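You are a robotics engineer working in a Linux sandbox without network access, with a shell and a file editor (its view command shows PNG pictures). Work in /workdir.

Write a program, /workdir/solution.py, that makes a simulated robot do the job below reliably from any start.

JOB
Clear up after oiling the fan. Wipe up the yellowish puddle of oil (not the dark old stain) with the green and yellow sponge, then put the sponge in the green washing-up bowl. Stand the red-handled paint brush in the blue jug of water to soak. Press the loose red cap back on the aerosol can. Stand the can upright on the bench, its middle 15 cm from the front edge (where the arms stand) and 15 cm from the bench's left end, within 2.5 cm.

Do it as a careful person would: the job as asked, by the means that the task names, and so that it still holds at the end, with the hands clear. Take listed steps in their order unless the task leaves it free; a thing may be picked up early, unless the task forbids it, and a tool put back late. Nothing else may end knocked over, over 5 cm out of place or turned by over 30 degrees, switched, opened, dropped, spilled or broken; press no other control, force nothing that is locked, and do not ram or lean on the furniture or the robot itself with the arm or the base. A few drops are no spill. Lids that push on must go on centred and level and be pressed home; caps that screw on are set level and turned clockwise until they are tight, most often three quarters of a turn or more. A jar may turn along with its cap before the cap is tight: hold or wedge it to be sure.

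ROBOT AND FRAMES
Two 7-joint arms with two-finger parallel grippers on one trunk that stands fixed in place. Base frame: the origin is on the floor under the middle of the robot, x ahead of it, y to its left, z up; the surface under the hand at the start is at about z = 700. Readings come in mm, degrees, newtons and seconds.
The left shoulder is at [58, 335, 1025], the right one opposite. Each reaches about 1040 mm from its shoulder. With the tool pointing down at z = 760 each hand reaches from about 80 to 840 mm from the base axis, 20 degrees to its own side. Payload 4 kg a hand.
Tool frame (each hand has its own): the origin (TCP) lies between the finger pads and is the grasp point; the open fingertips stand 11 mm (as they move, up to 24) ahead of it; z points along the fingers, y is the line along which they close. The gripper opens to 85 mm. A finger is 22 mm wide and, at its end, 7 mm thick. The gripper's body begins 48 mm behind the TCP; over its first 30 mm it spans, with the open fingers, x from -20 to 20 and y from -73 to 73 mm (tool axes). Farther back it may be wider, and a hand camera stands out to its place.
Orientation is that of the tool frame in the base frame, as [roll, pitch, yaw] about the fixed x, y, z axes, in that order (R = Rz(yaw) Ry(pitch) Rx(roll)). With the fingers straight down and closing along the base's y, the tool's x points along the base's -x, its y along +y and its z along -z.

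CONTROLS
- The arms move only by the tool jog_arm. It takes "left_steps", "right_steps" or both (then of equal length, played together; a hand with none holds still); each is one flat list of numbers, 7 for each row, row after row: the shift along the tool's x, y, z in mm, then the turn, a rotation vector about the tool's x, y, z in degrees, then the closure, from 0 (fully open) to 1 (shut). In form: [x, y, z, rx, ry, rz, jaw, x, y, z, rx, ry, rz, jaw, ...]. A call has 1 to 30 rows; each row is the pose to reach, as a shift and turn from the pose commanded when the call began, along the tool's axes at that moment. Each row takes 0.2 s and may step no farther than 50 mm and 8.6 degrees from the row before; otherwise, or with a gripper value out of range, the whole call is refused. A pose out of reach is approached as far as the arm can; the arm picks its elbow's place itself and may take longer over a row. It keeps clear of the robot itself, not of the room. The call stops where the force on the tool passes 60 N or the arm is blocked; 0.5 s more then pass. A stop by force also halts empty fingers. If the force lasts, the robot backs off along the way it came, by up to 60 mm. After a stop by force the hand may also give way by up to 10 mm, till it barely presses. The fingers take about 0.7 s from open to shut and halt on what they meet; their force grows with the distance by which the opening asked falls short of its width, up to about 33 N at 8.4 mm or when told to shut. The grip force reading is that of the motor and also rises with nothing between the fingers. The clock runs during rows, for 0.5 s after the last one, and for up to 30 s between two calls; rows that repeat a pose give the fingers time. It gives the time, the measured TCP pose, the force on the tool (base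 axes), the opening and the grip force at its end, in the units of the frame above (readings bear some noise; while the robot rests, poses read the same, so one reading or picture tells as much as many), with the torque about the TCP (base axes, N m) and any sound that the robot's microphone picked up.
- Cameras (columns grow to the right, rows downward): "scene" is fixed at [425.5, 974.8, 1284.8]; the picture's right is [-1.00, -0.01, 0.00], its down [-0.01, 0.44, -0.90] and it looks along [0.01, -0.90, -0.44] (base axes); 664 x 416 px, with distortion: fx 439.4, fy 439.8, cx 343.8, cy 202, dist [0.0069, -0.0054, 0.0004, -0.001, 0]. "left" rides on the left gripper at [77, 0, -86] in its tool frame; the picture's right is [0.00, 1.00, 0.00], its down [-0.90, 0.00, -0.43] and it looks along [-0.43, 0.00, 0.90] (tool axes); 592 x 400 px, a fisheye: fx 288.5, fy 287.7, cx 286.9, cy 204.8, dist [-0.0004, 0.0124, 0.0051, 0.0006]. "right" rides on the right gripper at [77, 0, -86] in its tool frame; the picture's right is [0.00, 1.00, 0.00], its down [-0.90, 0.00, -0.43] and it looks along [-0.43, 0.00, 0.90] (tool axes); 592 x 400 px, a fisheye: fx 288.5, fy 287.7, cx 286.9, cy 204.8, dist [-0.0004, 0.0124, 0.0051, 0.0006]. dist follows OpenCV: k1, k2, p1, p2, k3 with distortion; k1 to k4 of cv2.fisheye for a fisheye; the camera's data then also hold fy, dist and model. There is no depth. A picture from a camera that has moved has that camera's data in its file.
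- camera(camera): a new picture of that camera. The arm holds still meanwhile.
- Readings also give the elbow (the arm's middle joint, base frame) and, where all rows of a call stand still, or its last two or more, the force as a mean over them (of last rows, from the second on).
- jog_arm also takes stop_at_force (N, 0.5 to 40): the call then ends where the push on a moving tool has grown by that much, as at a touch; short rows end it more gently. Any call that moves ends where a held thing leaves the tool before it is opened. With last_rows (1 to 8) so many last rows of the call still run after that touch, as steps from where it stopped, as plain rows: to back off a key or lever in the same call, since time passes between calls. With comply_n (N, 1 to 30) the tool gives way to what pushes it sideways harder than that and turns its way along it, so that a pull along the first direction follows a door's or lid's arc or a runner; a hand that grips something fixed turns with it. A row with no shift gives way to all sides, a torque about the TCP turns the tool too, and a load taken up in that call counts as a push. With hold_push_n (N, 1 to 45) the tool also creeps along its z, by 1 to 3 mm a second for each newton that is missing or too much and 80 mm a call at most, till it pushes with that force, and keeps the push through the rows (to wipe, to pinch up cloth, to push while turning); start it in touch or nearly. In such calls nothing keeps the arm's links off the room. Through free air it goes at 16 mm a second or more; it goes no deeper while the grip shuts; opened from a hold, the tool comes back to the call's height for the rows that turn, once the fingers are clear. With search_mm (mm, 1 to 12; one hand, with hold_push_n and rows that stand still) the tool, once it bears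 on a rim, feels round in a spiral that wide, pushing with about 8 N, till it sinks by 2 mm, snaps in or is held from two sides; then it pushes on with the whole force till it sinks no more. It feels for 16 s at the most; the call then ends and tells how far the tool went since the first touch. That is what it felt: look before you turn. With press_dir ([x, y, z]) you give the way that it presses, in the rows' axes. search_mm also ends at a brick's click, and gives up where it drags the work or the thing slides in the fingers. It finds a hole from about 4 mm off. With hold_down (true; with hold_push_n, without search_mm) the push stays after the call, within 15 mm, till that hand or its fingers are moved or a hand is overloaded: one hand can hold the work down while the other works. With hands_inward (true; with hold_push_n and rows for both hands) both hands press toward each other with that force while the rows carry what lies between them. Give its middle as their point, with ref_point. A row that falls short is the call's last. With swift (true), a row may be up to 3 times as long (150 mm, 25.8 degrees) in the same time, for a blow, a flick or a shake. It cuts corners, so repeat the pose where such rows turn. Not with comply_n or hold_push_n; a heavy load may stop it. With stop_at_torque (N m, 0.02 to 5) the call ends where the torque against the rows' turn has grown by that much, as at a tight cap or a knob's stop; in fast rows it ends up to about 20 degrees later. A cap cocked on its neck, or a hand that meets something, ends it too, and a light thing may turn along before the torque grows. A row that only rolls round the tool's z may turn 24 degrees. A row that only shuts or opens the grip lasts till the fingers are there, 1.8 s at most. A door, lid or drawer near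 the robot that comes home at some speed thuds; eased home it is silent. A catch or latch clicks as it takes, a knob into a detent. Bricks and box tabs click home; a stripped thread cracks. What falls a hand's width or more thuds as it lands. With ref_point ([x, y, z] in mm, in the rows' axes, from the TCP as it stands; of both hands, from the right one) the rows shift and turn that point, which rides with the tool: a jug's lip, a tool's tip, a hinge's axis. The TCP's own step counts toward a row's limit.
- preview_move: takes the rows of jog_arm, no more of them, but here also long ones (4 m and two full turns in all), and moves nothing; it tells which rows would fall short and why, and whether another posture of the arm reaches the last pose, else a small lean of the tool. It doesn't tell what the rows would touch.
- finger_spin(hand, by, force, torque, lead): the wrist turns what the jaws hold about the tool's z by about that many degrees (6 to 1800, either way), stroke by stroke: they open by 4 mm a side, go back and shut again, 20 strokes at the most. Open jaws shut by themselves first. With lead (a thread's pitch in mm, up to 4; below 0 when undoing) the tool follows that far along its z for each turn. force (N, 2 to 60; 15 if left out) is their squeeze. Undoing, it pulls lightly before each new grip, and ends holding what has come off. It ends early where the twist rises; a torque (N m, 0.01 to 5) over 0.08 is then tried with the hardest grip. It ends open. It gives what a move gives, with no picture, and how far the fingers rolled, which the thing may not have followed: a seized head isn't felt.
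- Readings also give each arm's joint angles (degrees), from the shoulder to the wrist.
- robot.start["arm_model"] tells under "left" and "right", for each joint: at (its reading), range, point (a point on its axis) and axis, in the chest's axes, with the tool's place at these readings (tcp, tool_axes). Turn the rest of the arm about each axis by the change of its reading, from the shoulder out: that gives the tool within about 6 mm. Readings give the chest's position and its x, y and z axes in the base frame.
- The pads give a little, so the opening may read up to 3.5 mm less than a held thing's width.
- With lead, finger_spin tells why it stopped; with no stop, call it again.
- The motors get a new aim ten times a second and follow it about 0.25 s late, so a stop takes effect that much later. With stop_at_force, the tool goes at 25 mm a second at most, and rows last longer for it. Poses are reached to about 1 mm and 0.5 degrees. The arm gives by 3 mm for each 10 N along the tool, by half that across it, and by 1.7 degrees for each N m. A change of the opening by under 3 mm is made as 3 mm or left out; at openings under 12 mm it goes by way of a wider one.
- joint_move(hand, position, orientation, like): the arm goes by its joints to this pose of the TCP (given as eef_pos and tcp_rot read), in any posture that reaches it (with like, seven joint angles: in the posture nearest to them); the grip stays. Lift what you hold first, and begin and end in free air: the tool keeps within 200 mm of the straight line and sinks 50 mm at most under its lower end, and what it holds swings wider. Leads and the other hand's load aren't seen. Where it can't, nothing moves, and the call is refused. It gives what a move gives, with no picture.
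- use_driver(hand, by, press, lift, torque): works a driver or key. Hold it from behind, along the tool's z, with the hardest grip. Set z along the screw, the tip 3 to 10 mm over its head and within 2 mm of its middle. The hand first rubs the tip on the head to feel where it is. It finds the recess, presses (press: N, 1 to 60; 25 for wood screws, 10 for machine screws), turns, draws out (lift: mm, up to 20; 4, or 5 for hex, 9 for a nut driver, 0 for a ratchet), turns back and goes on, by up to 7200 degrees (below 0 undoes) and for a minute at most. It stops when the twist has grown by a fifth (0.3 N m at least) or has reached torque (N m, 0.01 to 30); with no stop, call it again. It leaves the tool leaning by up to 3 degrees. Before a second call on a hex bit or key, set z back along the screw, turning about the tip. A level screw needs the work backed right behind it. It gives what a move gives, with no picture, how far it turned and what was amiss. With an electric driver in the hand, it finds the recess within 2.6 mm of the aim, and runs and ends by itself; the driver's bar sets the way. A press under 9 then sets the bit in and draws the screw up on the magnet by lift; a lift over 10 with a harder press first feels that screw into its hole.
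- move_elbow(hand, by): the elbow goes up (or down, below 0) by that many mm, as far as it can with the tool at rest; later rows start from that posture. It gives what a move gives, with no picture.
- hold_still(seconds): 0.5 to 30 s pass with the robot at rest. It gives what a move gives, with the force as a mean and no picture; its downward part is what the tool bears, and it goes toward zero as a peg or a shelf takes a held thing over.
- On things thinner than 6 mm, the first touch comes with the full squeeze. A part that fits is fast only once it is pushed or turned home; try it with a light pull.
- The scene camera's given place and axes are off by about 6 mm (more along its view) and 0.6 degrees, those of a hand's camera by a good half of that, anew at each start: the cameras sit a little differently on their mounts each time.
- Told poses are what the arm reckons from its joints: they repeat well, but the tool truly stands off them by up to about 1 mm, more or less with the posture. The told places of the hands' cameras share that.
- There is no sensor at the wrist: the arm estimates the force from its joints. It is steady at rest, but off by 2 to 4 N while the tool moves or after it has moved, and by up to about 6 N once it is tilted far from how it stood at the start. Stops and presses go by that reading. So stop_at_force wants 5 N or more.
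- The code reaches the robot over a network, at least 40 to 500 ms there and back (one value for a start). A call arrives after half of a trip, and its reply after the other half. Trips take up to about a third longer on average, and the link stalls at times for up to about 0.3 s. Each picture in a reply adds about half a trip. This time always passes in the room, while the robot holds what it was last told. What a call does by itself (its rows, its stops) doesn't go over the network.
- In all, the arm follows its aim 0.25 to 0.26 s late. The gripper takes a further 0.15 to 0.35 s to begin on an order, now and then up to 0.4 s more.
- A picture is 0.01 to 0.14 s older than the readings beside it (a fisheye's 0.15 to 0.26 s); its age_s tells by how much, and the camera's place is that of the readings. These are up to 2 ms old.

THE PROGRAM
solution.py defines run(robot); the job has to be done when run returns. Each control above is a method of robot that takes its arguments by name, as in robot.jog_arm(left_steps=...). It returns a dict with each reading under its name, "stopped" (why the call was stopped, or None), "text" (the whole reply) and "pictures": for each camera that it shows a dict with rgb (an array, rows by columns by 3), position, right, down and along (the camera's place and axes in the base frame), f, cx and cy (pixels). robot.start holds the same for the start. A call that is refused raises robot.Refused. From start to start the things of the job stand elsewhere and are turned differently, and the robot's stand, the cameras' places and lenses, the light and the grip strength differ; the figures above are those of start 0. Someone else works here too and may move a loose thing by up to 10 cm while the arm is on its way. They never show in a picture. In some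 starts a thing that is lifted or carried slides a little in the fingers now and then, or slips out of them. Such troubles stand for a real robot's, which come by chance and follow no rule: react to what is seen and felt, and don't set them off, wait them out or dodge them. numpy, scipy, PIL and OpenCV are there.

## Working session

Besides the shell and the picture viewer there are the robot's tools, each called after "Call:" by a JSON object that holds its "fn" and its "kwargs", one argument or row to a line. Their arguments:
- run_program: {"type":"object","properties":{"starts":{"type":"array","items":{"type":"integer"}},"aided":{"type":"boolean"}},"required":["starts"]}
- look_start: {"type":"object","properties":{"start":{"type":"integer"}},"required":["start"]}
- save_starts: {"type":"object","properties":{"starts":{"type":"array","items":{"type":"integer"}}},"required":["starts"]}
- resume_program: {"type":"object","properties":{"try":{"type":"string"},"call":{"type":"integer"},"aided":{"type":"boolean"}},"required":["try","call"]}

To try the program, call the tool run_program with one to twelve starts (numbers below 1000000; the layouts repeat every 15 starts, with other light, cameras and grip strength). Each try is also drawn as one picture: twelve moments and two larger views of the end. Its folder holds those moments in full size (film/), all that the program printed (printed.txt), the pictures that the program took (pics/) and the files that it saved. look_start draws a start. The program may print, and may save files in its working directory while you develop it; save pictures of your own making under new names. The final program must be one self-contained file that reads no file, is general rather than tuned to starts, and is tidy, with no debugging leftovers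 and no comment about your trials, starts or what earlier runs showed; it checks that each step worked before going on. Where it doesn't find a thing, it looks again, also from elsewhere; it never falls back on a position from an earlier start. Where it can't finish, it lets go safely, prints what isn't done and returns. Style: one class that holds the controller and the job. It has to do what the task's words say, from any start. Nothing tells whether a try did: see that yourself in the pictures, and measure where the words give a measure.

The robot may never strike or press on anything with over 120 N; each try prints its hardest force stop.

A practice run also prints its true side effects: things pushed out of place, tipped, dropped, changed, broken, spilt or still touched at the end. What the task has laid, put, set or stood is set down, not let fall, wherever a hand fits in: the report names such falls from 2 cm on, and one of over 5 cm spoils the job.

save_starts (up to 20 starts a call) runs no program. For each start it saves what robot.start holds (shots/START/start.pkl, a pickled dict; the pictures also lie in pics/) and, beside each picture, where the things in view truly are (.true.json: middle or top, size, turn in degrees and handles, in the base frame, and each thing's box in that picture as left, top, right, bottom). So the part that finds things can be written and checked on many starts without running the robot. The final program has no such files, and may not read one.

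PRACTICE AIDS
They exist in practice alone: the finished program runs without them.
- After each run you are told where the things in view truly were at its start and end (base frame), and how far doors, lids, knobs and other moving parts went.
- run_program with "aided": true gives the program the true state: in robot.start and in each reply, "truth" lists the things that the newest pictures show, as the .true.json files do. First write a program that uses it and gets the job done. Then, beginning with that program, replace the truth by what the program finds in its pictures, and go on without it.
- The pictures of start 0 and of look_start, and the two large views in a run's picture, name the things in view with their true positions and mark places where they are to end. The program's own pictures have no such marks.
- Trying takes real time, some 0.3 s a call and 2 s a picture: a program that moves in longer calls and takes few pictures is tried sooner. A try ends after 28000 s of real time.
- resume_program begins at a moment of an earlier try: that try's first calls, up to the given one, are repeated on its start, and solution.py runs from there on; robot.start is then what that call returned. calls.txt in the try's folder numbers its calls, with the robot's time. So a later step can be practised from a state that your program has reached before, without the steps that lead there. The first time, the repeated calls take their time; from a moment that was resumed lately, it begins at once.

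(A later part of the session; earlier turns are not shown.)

```bash
cd /workdir; cat dev/p0_head.py dev/p1_vision.py
```

```text
"""Clear the bench after oiling the fan.

Lengths are in mm and angles in degrees, in the robot's base frame.
A hand's pose is [x, y, z, heading, lean_x, lean_y]: the heading is the side on
which its camera sits, the lean is the way in which its fingers tilt from
straight down. A thing's frame is a 4 x 4 matrix at the middle of its foot.
"""
import itertools
from types import SimpleNamespace

import cv2
import numpy as np
from scipy.optimize import least_squares, minimize
from scipy.spatial.transform import Rotation

HANDS = ("left", "right")
SIDE = {"left": 1, "right": -1}
BENCH_Z = 700.0
WORK_AREA = (150.0, 1060.0, -700.0, 560.0)  # x from, x to, y from, y to
PLAN_STEP = 2.0
FULL_OPENING = 85.0
CAN_HEIGHT = 162.0
CAP_HEIGHT = 46.0
CAPPED_HEIGHT = 176.0
JUG_HEIGHT = 145.0
BOWL_FLOOR = 7.0
EDGE_DISTANCE = 150.0
OVERHEAD_Z = 910.0  # the fingers clear every thing from here up
SWING_Z = 1060.0  # from here up an arm may swing by its joints
CAN_LIFT = 12.0

# Words by which the robot tells that a guarded move touched, or that the grip gave.
TOUCHED = "as much as was asked"
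SHIFTED = "left the tool"

# Places from which the hand cameras look over the bench: x, y, z, heading.
TOURS = {"left": [(330, 280, 1170, -130), (520, -40, 1020, -70), (680, 60, 1180, 0)],
         "right": [(400, -330, 1170, 120), (520, -200, 1000, 60), (700, -170, 1150, 0)]}

# Each thing is a few upright rounded boxes: colour, middle along the thing,
# half length, half width, corner radius, bottom, top, inset at the bottom.
SHAPES = {
    "sponge": [("sponge", 0, 45, 30, 7, 0, 32, 0)],
    "bowl": [("teal", 0, 168, 148, 78, 0, 140, 28), ("teal", 0, 180, 160, 90, 135, 150, 0)],
    "brush": [("red", -80, 30, 14, 13, 3, 13, 0), ("red", -35, 22, 10.5, 2, 3, 13, 0),
              ("red", -8, 10, 16, 5, 3, 13, 0), ("red", 8, 8, 22, 3, 3, 13, 0),
              (None, 35, 20, 25, 2, 0, 17, 0), ("dark", 82, 28, 25, 2, 1, 16, 0)],
    "jug": [("blue", 0, 58, 58, 58, 0, JUG_HEIGHT, 11), ("blue", 75, 19, 9, 3, 122, 138, 0),
            ("blue", 87, 7, 9, 5, 40, 130, 0), ("blue", -58, 22, 18, 18, 110, JUG_HEIGHT, 14)],
    "cap": [("red", 0, 33, 33, 33, 0, CAP_HEIGHT - 4, 0), ("red", 0, 30, 30, 30, 0, CAP_HEIGHT, 0)],
    "upturned cap": [("red", 0, 33, 33, 33, 4, CAP_HEIGHT, 0), ("red", 0, 30, 30, 30, 0, CAP_HEIGHT, 0)],
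    "lying cap": [("red", 0, CAP_HEIGHT / 2, width, 2, 33 - depth, 33 + depth, 0)
                  for width, depth in ((33, 8), (29, 19), (19, 29), (8, 33))],
    "can": [(None, 0, 33, 33, 33, 0, CAN_HEIGHT, 0)],
    "capped can": [(None, 0, 33, 33, 33, 0, CAPPED_HEIGHT, 0),
                   ("red", 0, 33, 33, 33, CAPPED_HEIGHT - CAP_HEIGHT, CAPPED_HEIGHT - 4, 0),
                   ("red", 0, 30, 30, 30, CAPPED_HEIGHT - CAP_HEIGHT, CAPPED_HEIGHT, 0)],
}
ROUND = ("jug", "cap", "upturned cap", "can", "capped can")

# The ways in which the cap can rest, each a quarter turn from the next, and the height of its middle.
CAP_RESTS = {"upturned cap": CAP_HEIGHT / 2, "lying cap": 33.0, "cap": CAP_HEIGHT / 2}

# The rims of the can's foot, dome, cup and nozzle: radius, height, weight, faintest edge that counts.
CAN_RIMS = [(33, 0, 0.2, 0.03), (32.5, 123, 0.4, 0.03), (14, 149, 0.14, 0.05), (7.5, 160, 0.26, 0.08)]

# The opening before the grip, the width held and the opening asked.
GRIPS = {"sponge": (85, 48, 43), "brush": (60, 26, 0),
         **dict.fromkeys([*CAP_RESTS, "capped can"], (85, 66, 59))}

# Ways to take a thing: the fingertips' height, turns that are equally good, then places along
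# it, skews, pitches and rolls, the best first. Fine grips suit its use, rough ones only move it.
ANY_TURN = range(0, 360, 15)
FINE = {"sponge": (12, (0, 180), (0, -10), (0,), (20, 14, 27), (0,)),
        "brush": (2, (180,), (-75,), (0,), (-15, -8, 0, 8, 15), (0,)),
        "cap": (14, ANY_TURN, (0,), (0,), (0,), (0,)),
        "upturned cap": (7, ANY_TURN, (0,), (0,), (48, 54), (0,)),
        "lying cap": (18, (0,), (0,), (0,), (48, 54), (0,)),
        "capped can": (140, ANY_TURN, (0,), (0,), (0,), (0,))}
ROUGH = {"sponge": (2, (0, 180), (0, -22, 22, -38, 38), (0, -12, 12, -24, 24),
                    (10, -10, -25, 25, 35, 45, 54), (0, -7, 7, -14, 14)),
         "brush": (2, (0, 180), (-40, -75), (0, -20, 20), (0, -15, 15, -30, 30, 42), (0, -8, 8)),
         "cap": (8, ANY_TURN, (0,), (0,), (0, 12, 24, 36), (0,)),
         "upturned cap": (8, ANY_TURN, (0,), (0,), (0, 12, 24, 36), (0,)),
         "lying cap": (18, (0, 180), (0,), (0,), (0, -15, 15, -30, 30), (0, -10, 10)),
         "capped can": (136, ANY_TURN, (0,), (0,), (0, 12, 24), (0,))}


class BenchClearer:
    """The robot's controller, its perception and the job."""

    def __init__(self, robot):
        self.robot = robot
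        self.state = robot.start
        self.opening = {hand: FULL_OPENING for hand in HANDS}
        self.mount = {hand: np.zeros(6) for hand in HANDS}
        self.white = {hand: self.bench_colour(robot.start["pictures"][hand]) for hand in HANDS}
        self.things = {}  # name: frame
        self.last_seen = {}  # name: place, of things that were lost from sight
        self.settled = set()
        self.load = {hand: None for hand in HANDS}  # name and frame in the tool's frame
        self.active = "right"
        self.snapped = False
        self.corner = self.oil = self.bare_room = self.clutter_room = None

    # ------------------------------------------------------------- geometry

    @staticmethod
    def frame(x, y, yaw=0.0, z=BENCH_Z):
        frame = np.eye(4)
        cos, sin = np.cos(np.radians(yaw)), np.sin(np.radians(yaw))
        frame[:2, :2] = [[cos, -sin], [sin, cos]]
        frame[:3, 3] = x, y, z
        return frame

    @staticmethod
    def turn(axis, angle):
        frame = np.eye(4)
        frame[:3, :3] = Rotation.from_euler(axis, angle, degrees=True).as_matrix()
        return frame

    @staticmethod
    def shift(x=0.0, y=0.0, z=0.0):
        frame = np.eye(4)
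        frame[:3, 3] = x, y, z
        return frame

    @staticmethod
    def yaw_of(frame):
        return np.degrees(np.arctan2(frame[1, 0], frame[0, 0]))

    @staticmethod
    def way(angle):
        return np.array([np.cos(np.radians(angle)), np.sin(np.radians(angle))])

    @staticmethod
    def carry(frame, points):
        return points @ frame[:3, :3].T + frame[:3, 3]

    def tool_frame(self, pose):
        frame = self.frame(pose[0], pose[1], pose[3], pose[2])
        swing = Rotation.from_rotvec([pose[5], -pose[4], 0], degrees=True).as_matrix()
        frame[:3, :3] = swing @ frame[:3, :3] @ np.diag([1.0, -1.0, -1.0])
        return frame

    def pose_of(self, frame, near):
        """The pose of a tool frame, with its heading within half a turn of near."""
        along = frame[:3, 2]
        across = np.hypot(along[0], along[1]) + 1e-12
        lean = along[:2] / across * np.degrees(np.arctan2(across, -along[2]))
        upright = Rotation.from_rotvec([-lean[1], lean[0], 0], degrees=True).as_matrix()
        heading = self.yaw_of(upright @ frame[:3, :3])
        return np.array([*frame[:3, 3], (heading - near + 180) % 360 - 180 + near, *lean])

    @staticmethod
    def outline(part, levels=2):
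        """Points round a part of a thing, in the thing's frame."""
        _, middle, length, width, radius, bottom, top, inset = part
        angles = np.radians(np.arange(5, 360, 10) if radius > 15 else np.arange(15, 360, 30))
        ring = np.stack([np.cos(angles), np.sin(angles)], 1)
        corners = np.sign(ring) * [length - radius, width - radius] + [middle, 0]
        return np.vstack([
            np.column_stack([corners + ring * (radius - inset * (1 - share)),
                             np.full(len(ring), bottom + share * (top - bottom))])
            for share in np.linspace(0, 1, levels)])

    def surface(self, name, levels=2):
        return np.vstack([self.outline(part, levels) for part in SHAPES[name]])

    def on_bench(self, place, margin=0.0):
        """Whether a place lies this far inside the bench's front edge and left end."""
        return ((place - self.corner[:2, 3]) @ self.corner[:2, :2] * [1, -1]).min(-1) > margin

    @staticmethod
    def places_of(plan):
        """The place of each cell of a plan of the work area."""
        return np.moveaxis(np.indices(plan.shape), 0, -1) * PLAN_STEP + WORK_AREA[::2]

    @staticmethod
    def read_plan(plan, points):
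        cells = np.clip((points[:, :2] - WORK_AREA[::2]) / PLAN_STEP, 0, np.subtract(plan.shape, 1))
        return plan[tuple(np.round(cells).astype(int).T)]

    @staticmethod
    def tip_ahead(opening):
        """How far the fingertips stand ahead of the TCP."""
        return 57 * np.sqrt(1 - (opening / 114 - 0.087) ** 2) - 31.9

    def gripper_blocks(self, opening):
        """The corners of the convex pieces of the fingers and the palm, in the tool frame."""
        tip, half = self.tip_ahead(opening), opening / 2
        cuts = [(tip, 11, half, half + 8), (tip - 38, 11, half, half + 12),
                (tip - 50, 19, half - 3, half + 31), (-80, 20, 0, 70)]
        blocks = [[[x * cut[1], side * y, cut[0]] for cut in pair for x in (1, -1) for y in cut[2:]]
                  for side in (1, -1) for pair in zip(cuts, cuts[1:])]
        blocks.append([[x, y, z] for x in (-38, 38) for y in (-30, 30) for z in (-66, -90)])
        return np.array(blocks, float)

    # -------------------------------------------------------------- pictures

    def aim_view(self, picture, mount):
        """A picture's camera, with the error of its mount taken out."""
        told = np.array([picture["right"], picture["down"], picture["along"]], float)
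        axes = Rotation.from_rotvec(mount[3:], degrees=True).as_matrix() @ told
        return SimpleNamespace(
            picture=picture, position=picture["position"] + mount[:3] @ told, axes=axes,
            focal=np.array([picture["f"], picture["fy"]]),
            centre=np.array([picture["cx"], picture["cy"]]), dist=np.array(picture["dist"]))

    @staticmethod
    def project(view, points):
        local = (points - view.position) @ view.axes.T
        across = np.hypot(local[..., 0], local[..., 1]) + 1e-9
        angle = np.minimum(np.arctan2(across, local[..., 2]), 1.7)
        radius = angle * np.polyval([*view.dist[::-1], 1.0], angle ** 2)
        return view.centre + view.focal * local[..., :2] * (radius / across)[..., None]

    @staticmethod
    def cast(view, pixels, z):
        """Where the rays through these pixels meet the height z."""
        flat = (pixels - view.centre) / view.focal
        radius = np.hypot(flat[..., 0], flat[..., 1]) + 1e-9
        angle = radius
        for _ in range(6):
            angle = radius / np.polyval([*view.dist[::-1], 1.0], angle ** 2)
        rays = np.concatenate([flat * (np.sin(angle) / radius)[..., None],
                               np.cos(angle)[..., None]], -1) @ view.axes
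        reach = (z - view.position[2]) / np.minimum(rays[..., 2], -1e-3)
        return view.position + rays * reach[..., None]

    def from_above(self, view, image, area, step, z=BENCH_Z):
        """An image redrawn as a plan of the height z: rows run along x, columns along y."""
        x, y = np.meshgrid(np.arange(area[0], area[1], step), np.arange(area[2], area[3], step),
                           indexing="ij")
        pixels = self.project(view, np.dstack([x, y, np.full(x.shape, z)])).astype(np.float32)
        return cv2.remap(image, pixels[..., 0], pixels[..., 1], cv2.INTER_LINEAR)

    def bench_colour(self, picture):
        """The colour of the pale surface under the hands, which serves as white."""
        view = self.aim_view(picture, np.zeros(6))
        x, y = view.position[:2]
        plan = self.from_above(view, picture["rgb"], (x - 60, x + 160, y - 200, y + 200), 4)
        pixels = plan.reshape(-1, 3).astype(np.float32)
        low, high = np.percentile(pixels.sum(1), [60, 90])
        return np.median(pixels[(pixels.sum(1) >= low) & (pixels.sum(1) <= high)], 0)

    def make_view(self, hand, picture, tool, opening):
        """A picture with its colour maps and a mask of what the gripper leaves free."""
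        view = self.aim_view(picture, self.mount[hand])
        view.hand, view.tool, view.opening = hand, tool, opening
        view.rgb = cv2.GaussianBlur(picture["rgb"].astype(np.float32), (0, 0), 0.8) / self.white[hand]
        hue, saturation, value = cv2.split(cv2.cvtColor(view.rgb, cv2.COLOR_RGB2HSV))
        view.grey = view.rgb.mean(2)

        def tint(middle, width, least):
            near = np.clip((width - np.abs((hue - middle + 180) % 360 - 180)) / 6 + 0.5, 0, 1)
            strong = np.clip((saturation - least) / (0.6 * least) + 0.5, 0, 1)
            return near * strong * np.clip((value - 0.08) / 0.08, 0, 1)

        view.maps = {
            "red": tint(358, 16, 0.3) * np.clip((value * saturation - 0.09) / 0.05, 0, 1),
            "sponge": np.maximum(tint(115, 40, 0.2), tint(58, 20, 0.42)),
            "teal": tint(172, 15, 0.2), "blue": tint(214, 20, 0.16),
            "dark": np.clip((0.42 - value) / 0.14 + 0.5, 0, 1)}
        rows, columns = np.indices(hue.shape)
        free = np.hypot(columns - view.centre[0], rows - view.centre[1]) < 1.08 * view.focal[0]
        free = free.astype(np.uint8)
        for block in self.gripper_blocks(opening):
            corners = self.project(view, self.carry(tool, block)).astype(np.int32)
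            cv2.fillConvexPoly(free, cv2.convexHull(corners), 0)
        view.free = cv2.erode(free, np.ones((9, 9), np.uint8)).astype(np.float32)
        return view

    def look(self, hand):
        """Take a picture. What the hand holds is measured in it and then masked out."""
        picture = self.robot.camera(camera=hand)["pictures"][hand]
        view = self.make_view(hand, picture, self.tool(hand), self.state[hand + "_opening"])
        if self.load[hand]:
            self.measure_hold(view)
            name, hold = self.load[hand]
            self.blank_out(view, view.free, name, view.tool @ hold)
        return view

    def blank_out(self, view, image, name, frame):
        """Clear an image where the view shows this thing, and a little round it."""
        for _, box, shape in self.silhouettes(view, {None: [self.outline(part) for part in SHAPES[name]]}, frame):
            image[box] *= cv2.dilate(shape, np.ones((13, 13))) == 0

    def measure_hold(self, view):
        """Note how the load lies in the fingers, if it has slid."""
        name, hold = self.load[view.hand]

        def slid(x, z, pitch):
            return view.tool @ self.shift(x, 0, z) @ self.turn("y", pitch) @ hold

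        slide = self.fit(name, [view], slid, [0, 0, 0], [4, 0, 4] if name == "brush" else [4, 4, 0])
        old, new = (self.likeness(view, name, slid(*values)) or 0 for values in ([0, 0, 0], slide))
        if (np.abs(slide) > [3, 6, 4]).any() and new > max(old + 0.05, 0.4):
            self.load[view.hand] = name, np.linalg.inv(view.tool) @ slid(*slide)

    def match_bench(self, first, second):
< truncated lines 302-347 >
...s)) for points in outlines]
            left, top = np.maximum(np.vstack(pixels).min(0) - 8, 0).astype(int)
            right, bottom = np.minimum(np.vstack(pixels).max(0) + 9, [width, height]).astype(int)
            if right <= left or bottom <= top:
                continue
            canvas = np.zeros((3 * (bottom - top), 3 * (right - left)), np.uint8)
            for points in pixels:
                corners = np.round(((points - [left, top]) * 3 + 1) * 16).astype(np.int32)
                cv2.fillConvexPoly(canvas, cv2.convexHull(corners), 255, shift=4)
            shape = cv2.resize(canvas, (right - left, bottom - top), interpolation=cv2.INTER_AREA)
            yield colour, np.s_[top:bottom, left:right], shape.astype(np.float32) / 255

    def coloured_parts(self, name):
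        parts = {}
        for part in SHAPES[name]:
            if part[0]:
                parts.setdefault(part[0], []).append(self.outline(part))
        return parts

    def overlap(self, views, parts, frame):
        return sum(float((shape * view.free[box] * (view.maps[colour][box] - 0.5)).sum())
                   for view in views for colour, box, shape in self.silhouettes(view, parts, frame))

    def likeness(self, view, name, frame):
        """How well a view shows the thing there (up to 1); None if it is mostly out of sight."""
        parts = self.coloured_parts(name)
        points = self.carry(frame, np.vstack([p for outlines in parts.values() for p in outlines]))
        if self.in_sight(view, points) < (0.3 if name == "bowl" else 0.45):
            return None
        scores = []
        for colour, box, shape in self.silhouettes(view, parts, frame):
            band = cv2.dilate(shape, np.ones((13, 13))) - cv2.dilate(shape, np.ones((5, 5)))
            inside, outside = shape * view.free[box], band * view.free[box]
            if inside.sum() > 20:
                scores.append((inside * view.maps[colour][box]).sum() / inside.sum()
                              - (outside * view.maps[colour][box]).sum() / (outside.sum() + 1))
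        return float(np.mean(scores)) if scores else None

    def sample(self, view, image, points):
        pixels = self.project(view, points).astype(np.float32)[None]
        return cv2.remap(image, pixels[..., 0], pixels[..., 1], cv2.INTER_LINEAR)[0]

    def in_sight(self, view, points):
        """The share of these points that a view shows."""
        return self.sample(view, view.free, points).mean()

    def fit(self, name, views, frame_for, start, steps):
        """Vary a few numbers until the thing's shape covers its colours in the views."""
        parts = self.coloured_parts(name)
        best = np.array(start, float)
        for share in (1.0, 0.3):
            simplex = np.vstack([best, best + np.diag(steps) * share])
            best = minimize(lambda values: -self.overlap(views, parts, frame_for(*values)), best,
                            method="Nelder-Mead",
                            options={"initial_simplex": simplex, "xatol": 0.1, "fatol": 1.0}).x
        return best

    def guesses(self, name, views):
        """Rough places for a thing, one for each patch of its main colour."""
        colour, outlines = next(iter(self.coloured_parts(name).items()))
        points = np.vstack(outlines)
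        z = BENCH_Z + points[:, 2].mean()
        least, places = 0.15 * np.ptp(points[:, 0]) * np.ptp(points[:, 1]), []
        for view in views:
            plan = self.from_above(view, view.maps[colour] * view.free, WORK_AREA, 3, z) > 0.5
            plan = cv2.morphologyEx(plan.astype(np.uint8), cv2.MORPH_OPEN, np.ones((3, 3)))
            _, _, stats, middles = cv2.connectedComponentsWithStats(plan)
            for area, middle in zip(9 * stats[1:, 4], 3 * middles[1:, ::-1] + WORK_AREA[::2]):
                if area > least and self.on_bench(middle) and all(np.hypot(*(middle - p)) > 25 for p in places):
                    places.append(middle)
        return places, points[:, 0].mean()

    def spot(self, name, views):
        """The frame of a thing as the views show it, or None. The sponge may stand on its edge."""
        if name == "can":
            return self.spot_can(views)
        parts = self.coloured_parts(name)
        places, offset = self.guesses(name, views)
        yaws = ANY_TURN if name in ("brush", "jug") else [0] if name in ROUND else ANY_TURN[:12]
        rests = [(np.eye(4), 0)] + [(self.shift(0, 16, 30) @ self.turn("x", 90), 0.04)] * (name == "sponge")
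        best, best_score = None, 0.45
        for place, (rest, doubt) in itertools.product(places, rests):
            def lying(x, y, yaw):
                return self.frame(x, y, yaw) @ rest

            values = [*place, 0]
            for back in (offset, 0):
                tries = [[*(values[:2] - back * self.way(yaw)), yaw] for yaw in yaws] + [values]
                values = max(tries, key=lambda v: self.overlap(views, parts, lying(*v)))
                if self.overlap(views, parts, lying(*values)) > 0 or back:
                    values = self.fit(name, views, lying, values, [10, 10, 8])
            scores = [self.likeness(view, name, lying(*values)) for view in views]
            scores = [score - doubt for score in scores if score is not None]
            if scores and (max(scores) + np.mean(scores)) / 2 > best_score and self.on_bench(values[:2], 10):
                best, best_score = lying(*values), (max(scores) + np.mean(scores)) / 2
        self.last_score = best_score
        return best

    def spot_cap(self, views):
        """How the cap rests and its frame, or None. Its hollow looks darker than its top."""
        frames = {name: self.spot(name, views) for name in ("cap", "lying cap")}
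        scores = {name: self.overlap(views, self.coloured_parts(name), frame)
                  for name, frame in frames.items() if frame is not None}
        if not scores:
            return None
        name = max(scores, key=scores.get)
        top = self.carry(frames[name], np.array([[*radius * self.way(angle), CAP_HEIGHT]
                                                 for radius in (6, 14, 22) for angle in ANY_TURN]))
        reds = [np.median(self.sample(view, view.rgb, top)[:, 0]) for view in views if self.in_sight(view, top) > 0.9]
        self.last_score = list(scores.values()), reds
        if not reds:
            return None
        return "upturned cap" if name == "cap" and np.mean(reds) < 0.65 else name, frames[name]

    @staticmethod
    def ring(inner, outer, step):
        """A filter that takes the mean over a ring."""
        span = np.arange(-int(outer / step) - 1, int(outer / step) + 2) * step
        radius = np.hypot(*np.meshgrid(span, span))
        weights = np.clip(np.minimum(radius - inner, outer - radius) / step + 0.5, 0, 1)
        return (weights / weights.sum()).astype(np.float32)

    def can_scores(self, views):
        """Places, and how well the views show the rims of the bare can at each of them."""
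        total, count = 0, 0
        for view, (radius, height, weight, faint) in itertools.product(views, CAN_RIMS):
            plan, free = (self.from_above(view, image, WORK_AREA, PLAN_STEP, BENCH_Z + height)
                          for image in (view.grey, view.free))
            along, across = np.gradient(np.log(plan + 0.15))
            strength = (free > 0.99) / (along ** 2 + across ** 2 + faint ** 2)
            ring = self.ring(radius - 2, radius + 2, PLAN_STEP)
            angle = 2 * np.arctan2(*(np.indices(ring.shape)[::-1] - len(ring) // 2))
            rim = (cv2.filter2D(strength * (along ** 2 - across ** 2), -1, ring * np.cos(angle))
                   + cv2.filter2D(strength * 2 * along * across, -1, ring * np.sin(angle)))
            total, count = total + weight * rim, count + weight * free
        scores = total / np.maximum(count, 1) ** 0.7
        places = self.places_of(scores)
        scores *= self.on_bench(places, 15)
        for name in {"cap", "jug", "bowl"} & set(self.things):
            scores[np.linalg.norm(places - self.things[name][:2, 3], axis=2) < 50] = 0
        return places.reshape(-1, 2), scores.ravel()

    def spot_can(self, views):
        places, scores = self.can_scores(views)
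        self.last_score = scores.max()
        return self.frame(*places[scores.argmax()]) if scores.max() > 0.32 else None

    def nozzle_from_above(self, view, frame):
        """The can's exact frame from a view close over its nozzle, or None."""
        step, (x, y) = 0.25, frame[:2, 3]
        area = (x - 20, x + 20, y - 20, y + 20)
        plan = self.from_above(view, view.grey, area, step, BENCH_Z + CAN_HEIGHT - 1)
        score = (cv2.filter2D(plan, -1, self.ring(4.5, 7.3, step))
                 - cv2.filter2D(plan, -1, self.ring(7.7, 10, step)))[48:-48, 48:-48]
        peak = np.array(np.unravel_index(score.argmax(), score.shape)) + 48
        self.last_score = score.max()
        return self.frame(*(peak * step + area[::2])) if score.max() > 0.25 else None

    def oil_plan(self, view, area, step):
        """Plans of the pale top: how yellow it is, how bright, and where oil could be told on it."""
        red, green, blue = cv2.split(cv2.GaussianBlur(self.from_above(view, view.rgb, area, step),
                                                      (0, 0), 2 / step))
        yellow = (green - blue) / (green + 0.02)
        usable = ((self.from_above(view, view.free, area, step) > 0.99) & (green > 0.45)
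                  & (np.abs(red - green) < 0.07 * green) & (yellow < 0.36))
        return SimpleNamespace(yellow=yellow, redder=(red - green) / (green + 0.02), bright=green, usable=usable)

    def spot_puddle(self, views):
        """Points of the largest yellowish patch that has bare top all round it, or None."""
        best = None
        for view in views:
            plan = self.oil_plan(view, WORK_AREA, PLAN_STEP)
            oily = (plan.usable & (plan.yellow > 0.1) & (plan.redder < 0.012)).astype(np.uint8)
            count, labels = cv2.connectedComponents(cv2.morphologyEx(oily, cv2.MORPH_OPEN, np.ones((5, 5))))
            for label in range(1, count):
                patch = (labels == label).astype(np.uint8)
                band = cv2.dilate(patch, np.ones((19, 19))) > cv2.dilate(patch, np.ones((9, 9)))
                points = np.argwhere(patch) * PLAN_STEP + WORK_AREA[::2]
                if (len(points) > 100 and np.ptp(points, axis=0).max() < 220
                        and (plan.usable & (np.abs(plan.yellow) < 0.06))[band].mean() > 0.6
                        and (best is None or len(points) > len(best))):
                    best = points
        return best

    def oil_left(self, view):
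        """Points at or near the puddle that a close view shows oily. Shade is a little yellow, too."""
        low, high = self.oil.min(0) - 45, self.oil.max(0) + 45
        plan = self.oil_plan(view, (low[0], high[0], low[1], high[1]), 1.0)
        away = np.ones(plan.usable.shape, np.uint8)
        away[tuple((self.oil - low).astype(int).T)] = 0
        away = cv2.distanceTransform(away, cv2.DIST_L2, 3)
        if plan.usable[away < 3].mean() < 0.8:
            raise RuntimeError("the place of the puddle is hidden")
        shade = np.maximum(1 - plan.bright / np.percentile(plan.bright[plan.usable], 65), 0)
        yellow = plan.yellow - np.percentile(plan.yellow[plan.usable], 35) - 0.2 * shade
        other = (~plan.usable | ((yellow > 0.02) & (plan.redder > 0.02))).astype(np.uint8)
        other = cv2.dilate(cv2.morphologyEx(other, cv2.MORPH_OPEN, np.ones((5, 5))), np.ones((15, 15)))
        oily = ((yellow > 0.025) & (other == 0) & (away < 20)).astype(np.uint8)
        return np.argwhere(cv2.morphologyEx(oily, cv2.MORPH_OPEN, np.ones((3, 3)))) + low

    def spot_corner(self, views):
        """The frame of the bench's front left corner, or None: the pale top ends there in two steps."""
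        step, area = 2.0, (100.0, 700.0, -200.0, 700.0)
        total, count = 0, 0
        for view in views:
            plan = cv2.GaussianBlur(self.from_above(view, view.rgb, area, step), (0, 0), 1)
            grey = plan.mean(2)
            seen = cv2.erode(self.from_above(view, view.free, area, step), np.ones((7, 7))) > 0.99
            pale = cv2.erode(np.float32((grey > 0.6) & (np.ptp(plan, axis=2) < 0.08 * grey)), np.ones((7, 7)))
            drops = [np.clip(1 - np.roll(grey, 2 * way, axis) / (np.roll(grey, -2 * way, axis) + 0.02), 0, 0.25)
                     * np.roll(pale, -6 * way, axis) for axis, way in ((0, 1), (1, -1))]
            total, count = total + seen * np.array(drops), count + seen
        edges = np.float32(total / (count + 0.3))
        best, best_score = None, 0.07
        for yaw in np.arange(-8, 8.5, 0.5):
            turn = cv2.getRotationMatrix2D((250, 100), yaw, 1)
            front, end = (cv2.warpAffine(edge, turn, edge.shape[::-1]) for edge in edges)
            score = np.sqrt(cv2.blur(front, (160, 1), anchor=(159, 0), borderType=cv2.BORDER_CONSTANT)
                            * cv2.blur(end, (1, 75), anchor=(0, 0), borderType=cv2.BORDER_CONSTANT) + 1e-6)
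            _, score, _, peak = cv2.minMaxLoc(cv2.GaussianBlur(score, (0, 0), 1.5))
            if score > best_score:
                place = (cv2.invertAffineTransform(turn) @ [*peak, 1])[::-1] * step + area[::2]
                best, best_score = self.frame(*place, -yaw), score
        self.last_score = best_score
        return best

    def bare_top(self, views):
        """A plan of how far the clean pale top stretches round each place."""
        plans = [self.oil_plan(view, WORK_AREA, PLAN_STEP) for view in views]
        bare = np.any([plan.usable & (np.abs(plan.yellow) < 0.06) for plan in plans], axis=0)
        bare &= self.on_bench(self.places_of(bare), 10)
        bare = cv2.morphologyEx(bare.astype(np.uint8), cv2.MORPH_CLOSE, np.ones((5, 5)))
        cv2.fillConvexPoly(bare, cv2.convexHull(np.int32((self.oil - WORK_AREA[::2])[:, ::-1] / PLAN_STEP)), 0)
        return PLAN_STEP * cv2.distanceTransform(bare, cv2.DIST_L2, 3)

    def clutter(self, view):
        """A plan of how far each place is from things that are no part of the job: bright, black or wiry."""
        _, saturation, value = cv2.split(cv2.cvtColor(view.rgb, cv2.COLOR_RGB2HSV))
        soft = cv2.GaussianBlur(view.grey, (0, 0), 2.5)
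        wiry = cv2.GaussianBlur(np.abs(view.grey - soft) / (soft + 0.1), (0, 0), 3) > 0.075
        odd = ((saturation > 0.36) | (value < 0.17) | wiry) * cv2.erode(view.free, np.ones((13, 13)))
        for name, frame in self.things.items():
            self.blank_out(view, odd, name, frame)
        odd = cv2.morphologyEx(odd, cv2.MORPH_OPEN, np.ones((5, 5)))
        odd = self.from_above(view, odd, WORK_AREA, PLAN_STEP, BENCH_Z + 15) > 0.5
        odd &= self.on_bench(self.places_of(odd), 25) & (self.bare_room < 8)
        return PLAN_STEP * np.minimum(cv2.distanceTransform(np.uint8(~odd), cv2.DIST_L2, 3), 50)
```

```bash
cd /workdir; sed -n 100,152p dev/p1_vision.py; echo -------; cat dev/p2_motion.py
```

```text
        if (np.abs(slide) > [3, 6, 4]).any() and new > max(old + 0.05, 0.4):
            self.load[view.hand] = name, np.linalg.inv(view.tool) @ slid(*slide)

    def match_bench(self, first, second):
        """Pixels in two views that show the same spots of the bench's grain."""
        step, plans, shared = 1.5, [], 1
        for view in (first, second):
            plan = self.from_above(view, view.grey, WORK_AREA, step)
            plan = cv2.GaussianBlur(plan, (0, 0), 1.2) / (cv2.GaussianBlur(plan, (0, 0), 10) + 0.05)
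            plans.append(np.clip(128 + 400 * (plan - 0.94), 0, 255).astype(np.uint8))
            shared = shared * (self.from_above(view, view.free, WORK_AREA, step) > 0.99)
        shared = cv2.erode(shared.astype(np.uint8), np.ones((21, 21), np.uint8))
        spots = cv2.goodFeaturesToTrack(plans[0], 600, 0.002, 10, mask=shared, blockSize=9)
        if spots is None:
            return np.zeros((0, 2)), np.zeros((0, 2))
        there = cv2.calcOpticalFlowPyrLK(*plans, spots, None, winSize=(25, 25), maxLevel=2)[0]
        back = cv2.calcOpticalFlowPyrLK(*plans[::-1], there, None, winSize=(25, 25), maxLevel=2)[0]
        good = (np.linalg.norm(back - spots, axis=2) < 0.5) & (np.linalg.norm(there - spots, axis=2) < 16)
        pixels = []
        for view, found in ((first, spots[good]), (second, there[good])):
            places = found[:, ::-1] * step + WORK_AREA[::2]
            pixels.append(self.project(view, np.column_stack([places, np.full(len(places), BENCH_Z)])))
        return pixels

    def calibrate(self, hand, views):
        """Find how a camera sits on its mount, so that all its views agree on the bench."""
        pairs = list(itertools.combinations(range(len(views)), 2))
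        if not pairs:
            raise RuntimeError(f"the {hand} hand gets no views of the bench")
        for scales in ((4.0, 1.5), (1.0, 0.5)):
            matches = [self.match_bench(views[i], views[j]) for i, j in pairs]

            def misfit(mount):
                aimed = [self.aim_view(view.picture, mount) for view in views]
                gaps = [self.cast(aimed[i], a, BENCH_Z) - self.cast(aimed[j], b, BENCH_Z)
                        for (i, j), (a, b) in zip(pairs, matches)]
                return np.concatenate([np.vstack(gaps)[:, :2].ravel(), mount / [4, 4, 4, 0.4, 0.4, 0.4]])

            for scale in scales:
                self.mount[hand] = least_squares(misfit, self.mount[hand], loss="cauchy", f_scale=scale).x
            views = [self.make_view(hand, view.picture, view.tool, view.opening) for view in views]
        return views

    # -------------------------------------------------------- finding things

    def silhouettes(self, view, parts, frame):
        """For each colour of a thing: where it lies in the picture and its drawn shape there."""
        height, width = view.grey.shape
        for colour, outlines in parts.items():
            pixels = [self.project(view, self.carry(frame, points)) for points in outlines]
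            left, top = np.maximum(np.vstack(pixels).min(0) - 8, 0).astype(int)
            right, bottom = np.minimum(np.vstack(pixels).max(0) + 9, [width, height]).astype(int)
            if right <= left or bottom <= top:
-------
    # ---------------------------------------------------------------- moving

    def tool(self, hand):
        frame = self.shift(*self.state[hand + "_eef_pos"])
        frame[:3, :3] = Rotation.from_euler("xyz", self.state[hand + "_tcp_rot"], degrees=True).as_matrix()
        return frame

    def pose(self, hand):
        return self.pose_of(self.tool(hand), -SIDE[hand] * self.state[hand + "_joint angles"][6])

    def rows(self, hand, poses):
        back, rows, turn = np.linalg.inv(self.tool(hand)), [], np.zeros(3)
        for pose in poses:
            step = back @ self.tool_frame(pose)
            short = Rotation.from_matrix(step[:3, :3]).as_rotvec(degrees=True)
            long = short * (1 - 360 / (np.linalg.norm(short) + 1e-9))
            turn = short if np.linalg.norm(short - turn) < np.linalg.norm(long - turn) else long
            rows += [*step[:3, 3], *turn, 1 - self.opening[hand] / FULL_OPENING]
        return {hand + "_steps": [round(float(value), 3) for value in rows]}

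    def gripping(self, hand):
        return self.state[hand + "_grasp_force"] > 1.5 and self.state[hand + "_opening"] > 8

    def jog(self, hand, poses, **options):
        """Play poses as the rows of one call. Returns why it ended early, if that is harmless."""
        self.state = self.robot.jog_arm(**self.rows(hand, poses), **options)
        self.snapped |= "snap" in (self.state.get("heard") or "")
        stopped = self.state["stopped"] or ""
        if self.load[hand] and not self.gripping(hand):
            self.feel_for_load(hand)
        if stopped and TOUCHED not in stopped and SHIFTED not in stopped:
            raise RuntimeError(f"the {hand} hand was stopped: {stopped}")
        return stopped

    def feel_for_load(self, hand):
        """Close a slack grip a little, to tell whether it is empty."""
        (name, hold), self.load[hand] = self.load[hand], None
        self.set_fingers(hand, max(self.opening[hand] - 4, 0))
        if not self.gripping(hand):
            self.last_seen[name] = (self.tool(hand) @ hold)[:2, 3]
            raise RuntimeError(f"the {name} slipped out of the {hand} hand")
        self.load[hand] = name, hold

    def move(self, hand, goal, speed=140.0, **options):
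        """Go straight to a pose. Tells whether a guarded move touched something on the way."""
        if self.holds(hand, "capped can"):
            speed = min(speed, 50.0)
        for _ in range(12):
            start = self.pose(hand)
            gap = goal - start
            count = max(np.linalg.norm(gap[:3]) / (0.2 * speed), (abs(gap[3]) + np.hypot(*gap[4:])) / 5.2, 2)
            legs = int(np.ceil(count / 30))
            shares = np.linspace(0, 1, int(np.ceil(count / legs)) + 1)[1:]
            if not options:
                shares = shares * shares * (3 - 2 * shares)
            stopped = self.jog(hand, start + np.outer(shares / legs, gap), **options)
            if TOUCHED in stopped:
                return True
            if not stopped and not options and np.abs(self.pose(hand) - start - gap / legs).max() > 20:
                break
            if not stopped and legs == 1:
                return False
        raise RuntimeError(f"the {hand} hand fell short of its aim")

    def set_fingers(self, hand, opening):
        self.opening[hand] = opening
        for _ in range(3):
            if not self.jog(hand, [self.pose(hand)] * 4):
                break

    def can_follow(self, hand, waypoints):
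        poses, last = [], self.pose(hand)
        for pose in waypoints:
            count = int((abs(pose[3] - last[3]) + np.hypot(*(pose[4:] - last[4:]))) // 40) + 1
            poses += list(np.linspace(last, pose, count + 1)[1:])
            last = pose
        try:
            return "fall short" not in self.robot.preview_move(**self.rows(hand, poses))["text"]
        except self.robot.Refused:
            return False

    def arm(self, hand):
        """The shoulder's place, and the lengths of upper arm, forearm and hand."""
        model = self.robot.start["arm_model"][hand]
        joints = np.array([*model["point"][1::2], model["tcp"]])
        return joints[0] + self.robot.start["chest position"], np.linalg.norm(np.diff(joints, axis=0), axis=1)

    def bearing(self, hand, place):
        return float(np.degrees(np.arctan2(*(place - self.arm(hand)[0][:2])[::-1])))

    def strain(self, hand, tool):
        """How awkward a tool frame is for the arm: 0 is easy, infinity is out of reach."""
        shoulder, (upper, fore, length) = self.arm(hand)
        wrist = tool[:3, 3] - length * tool[:3, 2]
        span = np.linalg.norm(wrist - shoulder)
        apart = np.hypot(wrist[0] - shoulder[0], wrist[1] + shoulder[1])  # from the other shoulder
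        if not 275 < span < upper + fore - 10 or abs(wrist[1]) > 700 or apart < 240:
            return np.inf
        line = (wrist - shoulder) / span
        up = np.array([0, 0, 1]) - line[2] * line
        along = (upper ** 2 - fore ** 2 + span ** 2) / (2 * span)
        elbow = shoulder + along * line + np.sqrt(upper ** 2 - along ** 2) * up / np.linalg.norm(up)
        bend = np.degrees(np.arccos(np.clip((wrist - elbow) @ tool[:3, 2] / fore, -1, 1)))
        if bend > 112:
            return np.inf
        steep = np.degrees(np.arcsin(line[2]) + np.arccos(along / upper))
        return (max(span - (upper + fore - 40), 0) / 6 + max(350 - span, 0) / 10 + max(steep - 72, 0) / 2
                + max(bend - 90, 0) / 3 + max(abs(wrist[1]) - 550, 0) / 15 + max(360 - apart, 0) / 10)

    def hand_points(self, hand, opening):
        """Points on the gripper, its camera, the wrist and what it holds, in the tool frame."""
        blocks = self.gripper_blocks(opening)
        points = [np.linspace(blocks[:, :4], blocks[:, 4:], 4).reshape(-1, 3),
                  list(itertools.product((60, 82, 100), (-22, 0, 22), (-76, -100, -122))),
                  list(itertools.product((60, 90), (-45, 0, 45), (-130, -155))),
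                  list(itertools.product((-58,), (-28, 0, 28), (-68, -90, -112))),
                  [[*self.way(angle) * (42 if z > -150 else 49), z]
                   for angle in range(0, 360, 30) for z in range(-90, -360, -22)]]
        if self.load[hand]:
            name, hold = self.load[hand]
            points.append(self.carry(hold, self.surface(name, 3)[::2]))
        return np.vstack(points)

    def gap_to(self, name, points):
        """The least distance from these points to a thing, below 0 inside it. The bowl is hollow."""
        local, sides = self.carry(np.linalg.inv(self.things[name]), points), []
        for _, middle, length, width, radius, bottom, top, inset in SHAPES[name]:
            beyond = np.abs(local[:, :2] - [middle, 0]) - [length - radius, width - radius]
            side = (np.linalg.norm(np.maximum(beyond, 0), axis=1) + np.minimum(beyond.max(1), 0) - radius
                    + inset * np.clip((top - local[:, 2]) / (top - bottom), 0, 1))
            sides.append((side, np.maximum(bottom - local[:, 2], local[:, 2] - top)))
        gap = min(self.least_gap(*pair) for pair in sides)
        if name == "bowl":
            gap = max(gap, self.least_gap(-sides[0][0] - 4, local[:, 2] - SHAPES[name][-1][6]))
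        return gap

    def room(self, points, skip=()):
        """The least distance from these points to the things on the bench."""
        low = points[points[:, 2] < max(points[:, 2].min() + 1, BENCH_Z + 300)]
        return min([self.gap_to(name, low) for name in self.things if name not in skip] + [200.0])

    @staticmethod
    def least_gap(side, above):
        return (np.hypot(np.maximum(side, 0), np.maximum(above, 0)) + np.minimum(np.maximum(side, above), 0)).min()

    def sweep(self, points, waypoints):
        """Where points of the hand pass on the way through these poses."""
        poses = [waypoints[0]]
        for first, second in zip(waypoints, waypoints[1:]):
            count = int(max(np.linalg.norm((second - first)[:3]) / 30, np.abs(second - first)[3:].max() / 10)) + 1
            poses += list(np.linspace(first, second, count + 1)[1:])
        return np.vstack([self.carry(self.tool_frame(pose), points) for pose in poses])

    def sweep_frames(self, points, tools):
        heading = self.pose_of(tools[0], 0)[3]
        return self.sweep(points, [self.pose_of(tool, heading) for tool in tools])

    def raised(self, hand, pose, z):
        """A pose lifted to the height z, and drawn in as far as the arm's length asks."""
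        shoulder, (upper, fore, length) = self.arm(hand)
        pose = np.array([*pose[:2], max(pose[2], z), *pose[3:]])
        arm = pose[:3] - length * self.tool_frame(pose)[:3, 2] - shoulder
        most = np.sqrt(max((upper + fore - 11) ** 2 - arm[2] ** 2, 1))
        pose[:2] -= arm[:2] * max(1 - most / np.hypot(*arm[:2]), 0)
        return pose

    def route(self, hand, goal):
        """Waypoints to a pose: straight if it is near, else over the top. The can is carried low."""
        start, points = self.pose(hand), self.hand_points(hand, self.opening[hand])
        need = min(25, *(self.room(self.sweep(points, [pose])) - 6 for pose in (start, goal)))
        gap, routes = goal - start, []
        if self.holds(hand, "capped can"):
            aside = np.array([-gap[1], gap[0], 0, 0, 0, 0]) / (np.hypot(*gap[:2]) + 1)
            bends = [start + share * gap + offset * aside
                     for offset in (-50, 50, -100, 100, -150, 150) for share in (0.5, 0.15)]
            routes = [[]] + [[bend] for bend in bends if self.on_bench(bend[:2], 45)]
            routes += [[start + [0, 0, z, 0, 0, 0], goal + [0, 0, z, 0, 0, 0]] for z in (30, 60)]
        elif np.hypot(*gap[:2]) < 130 and np.abs(gap[3:]).max() < 35:
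            routes = [[]]
        for z in range(int(OVERHEAD_Z), 1200, 30):
            top = [self.raised(hand, start, z), self.raised(hand, goal, z)]
            if self.sweep(points, top)[:, 2].min() > BENCH_Z + CAPPED_HEIGHT + 5:
                routes.append([pose for pose, end in zip(top, (start, goal)) if np.abs(pose - end).max() > 2])
        best, most = None, 3
        for route in routes:
            room = self.room(self.sweep(points, [start, *route, goal]))
            if room > need:
                return route + [goal]
            if room > most + 1:
                best, most = route + [goal], room
        return best

    def go_to_best(self, hand, plans):
        """Go to the first pose of the cheapest plan that the arm can follow, and return that plan.

        A plan is a cost and a list of tool frames. None is returned if no plan will do.
        """
        options = []
        for cost, frames in plans:
            first = self.pose_of(frames[0], -20 * SIDE[hand])
            cost += (max(self.strain(hand, frame) for frame in frames) + abs(first[3] - self.pose(hand)[3]) / 45
                     + max(abs(first[3] + 20 * SIDE[hand]) - 130, 0) / 8)
            if self.load[hand] and not self.on_bench((frames[0] @ self.load[hand][1])[:2, 3], 50):
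                cost += 20
            if np.isfinite(cost):
                options.append((cost, [self.pose_of(frame, first[3]) for frame in frames]))
        if options:
            self.take_turn(hand)
        tried = []
        for _, poses in sorted(options, key=lambda option: option[0]):
            if len(tried) >= 20:
                break
            if any(np.abs(poses[0] - other).max() < 12 for other in tried):
                continue
            tried.append(poses[0])
            route = self.route(hand, poses[0])
            if route and self.can_follow(hand, route + poses[1:]):
                for pose in route:
                    self.move(hand, pose)
                return poses
        return None

    def camera_over(self, x, y, z, heading, lean):
        """The tool frame that puts a hand's camera at a place, looking down."""
        return self.frame(x, y, heading, z) @ self.turn("y", -lean) @ self.turn("x", 180) @ self.shift(-77, 0, 86)

    def look_from_best(self, hand, choices):
        """Take a picture from the cheapest of these costs and tool frames; None if none is reached."""
        points = self.hand_points(hand, self.opening[hand])
        plans = [(cost, [tool]) for cost, tool in choices if self.room(self.carry(tool, points)) > 25]
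        return self.look(hand) if self.go_to_best(hand, plans) else None

    def hover_camera(self, hand, x, y, z, leans=(0,), headings=range(0, 360, 30)):
        """Take a picture from straight over a place."""
        return self.look_from_best(hand, [(abs(lean - leans[0]) / 8, self.camera_over(x, y, z, heading, lean))
                                          for heading, lean in itertools.product(headings, leans)])

    def view_aside(self, hand, points):
        """Take a picture from a new side, where the fingers and their load leave these points in sight."""
        own, choices = self.look(hand), []
        for heading, lean, back, aside in itertools.product(range(0, 360, 30), (0, 15, 30, 45), (0, 130),
                                                            (-280, -170, 170, 280)):
            place = points[:, :2].mean(0) - back * self.way(heading) + aside * self.way(heading + 90)
            tool = self.camera_over(*place, 1080, heading, lean)
            seen = self.in_sight(own, self.carry(own.tool @ np.linalg.inv(tool), points))
            travel = np.linalg.norm(place - own.position[:2])
            if seen > 0.35 and travel > 90:
                choices.append((30 * (1 - seen) + np.hypot(back, aside) / 60 + lean / 10 + travel / 150, tool))
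        return self.look_from_best(hand, choices)

    def rise(self, hand, z):
        """Lift a hand to the height z: straight up or, if the arm can't, toward the middle of its side."""
        start, points = self.pose(hand), self.hand_points(hand, self.opening[hand])
        if start[2] > z - 5:
            return
        detours = ([self.raised(hand, start, low), np.array([450, SIDE[hand] * 200, z + 50, heading, 0, 0])]
                   for low in OVERHEAD_Z - np.arange(0, 160, 50) for heading in (start[3], 0))
        ways = itertools.chain([[self.raised(hand, start, z)]],
                               (way for way in detours if self.room(self.sweep(points, way)) > 3))
        for pose in next((way for way in ways if self.can_follow(hand, way)), [self.raised(hand, start, z)]):
            self.move(hand, pose)

    def swing(self, hand, goal):
        """Rise, then go by the joints to a high pose in the arm's plain posture. Tells whether that worked."""
        self.rise(hand, SWING_Z)
        inward = -SIDE[hand] * self.bearing(hand, goal[:2])
        try:
            self.state = self.robot.joint_move(
                hand=hand, position=goal[:3].tolist(),
                orientation=Rotation.from_matrix(self.tool_frame(goal)[:3, :3]).as_euler("xyz", True).tolist(),
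                like=[inward, 25, 0, 75, 0, 85, float(np.clip(-SIDE[hand] * goal[3] - inward, -160, 160))])
        except self.robot.Refused:
            return False
        return True

    def park(self, hand):
        """Take a hand up and out to its own side."""
        goal = np.array([480, SIDE[hand] * 520, SWING_Z, 0, 0, 0], float)
        if np.abs(self.pose(hand) - goal).max() > 20 and not self.swing(hand, goal):
            self.move(hand, goal)

    def take_turn(self, hand):
        """Make way for a hand by parking the other one, and unwind its arm if need be."""
        if hand != self.active:
            self.park(self.active)
            self.active = hand
        turn, tilt, roll = self.state[hand + "_joint angles"][:3]
        if (tilt < -8 or max(abs(turn), abs(roll)) > 115) and not self.holds(hand, "capped can"):
            self.swing(hand, self.raised(hand, self.pose(hand), SWING_Z))
```

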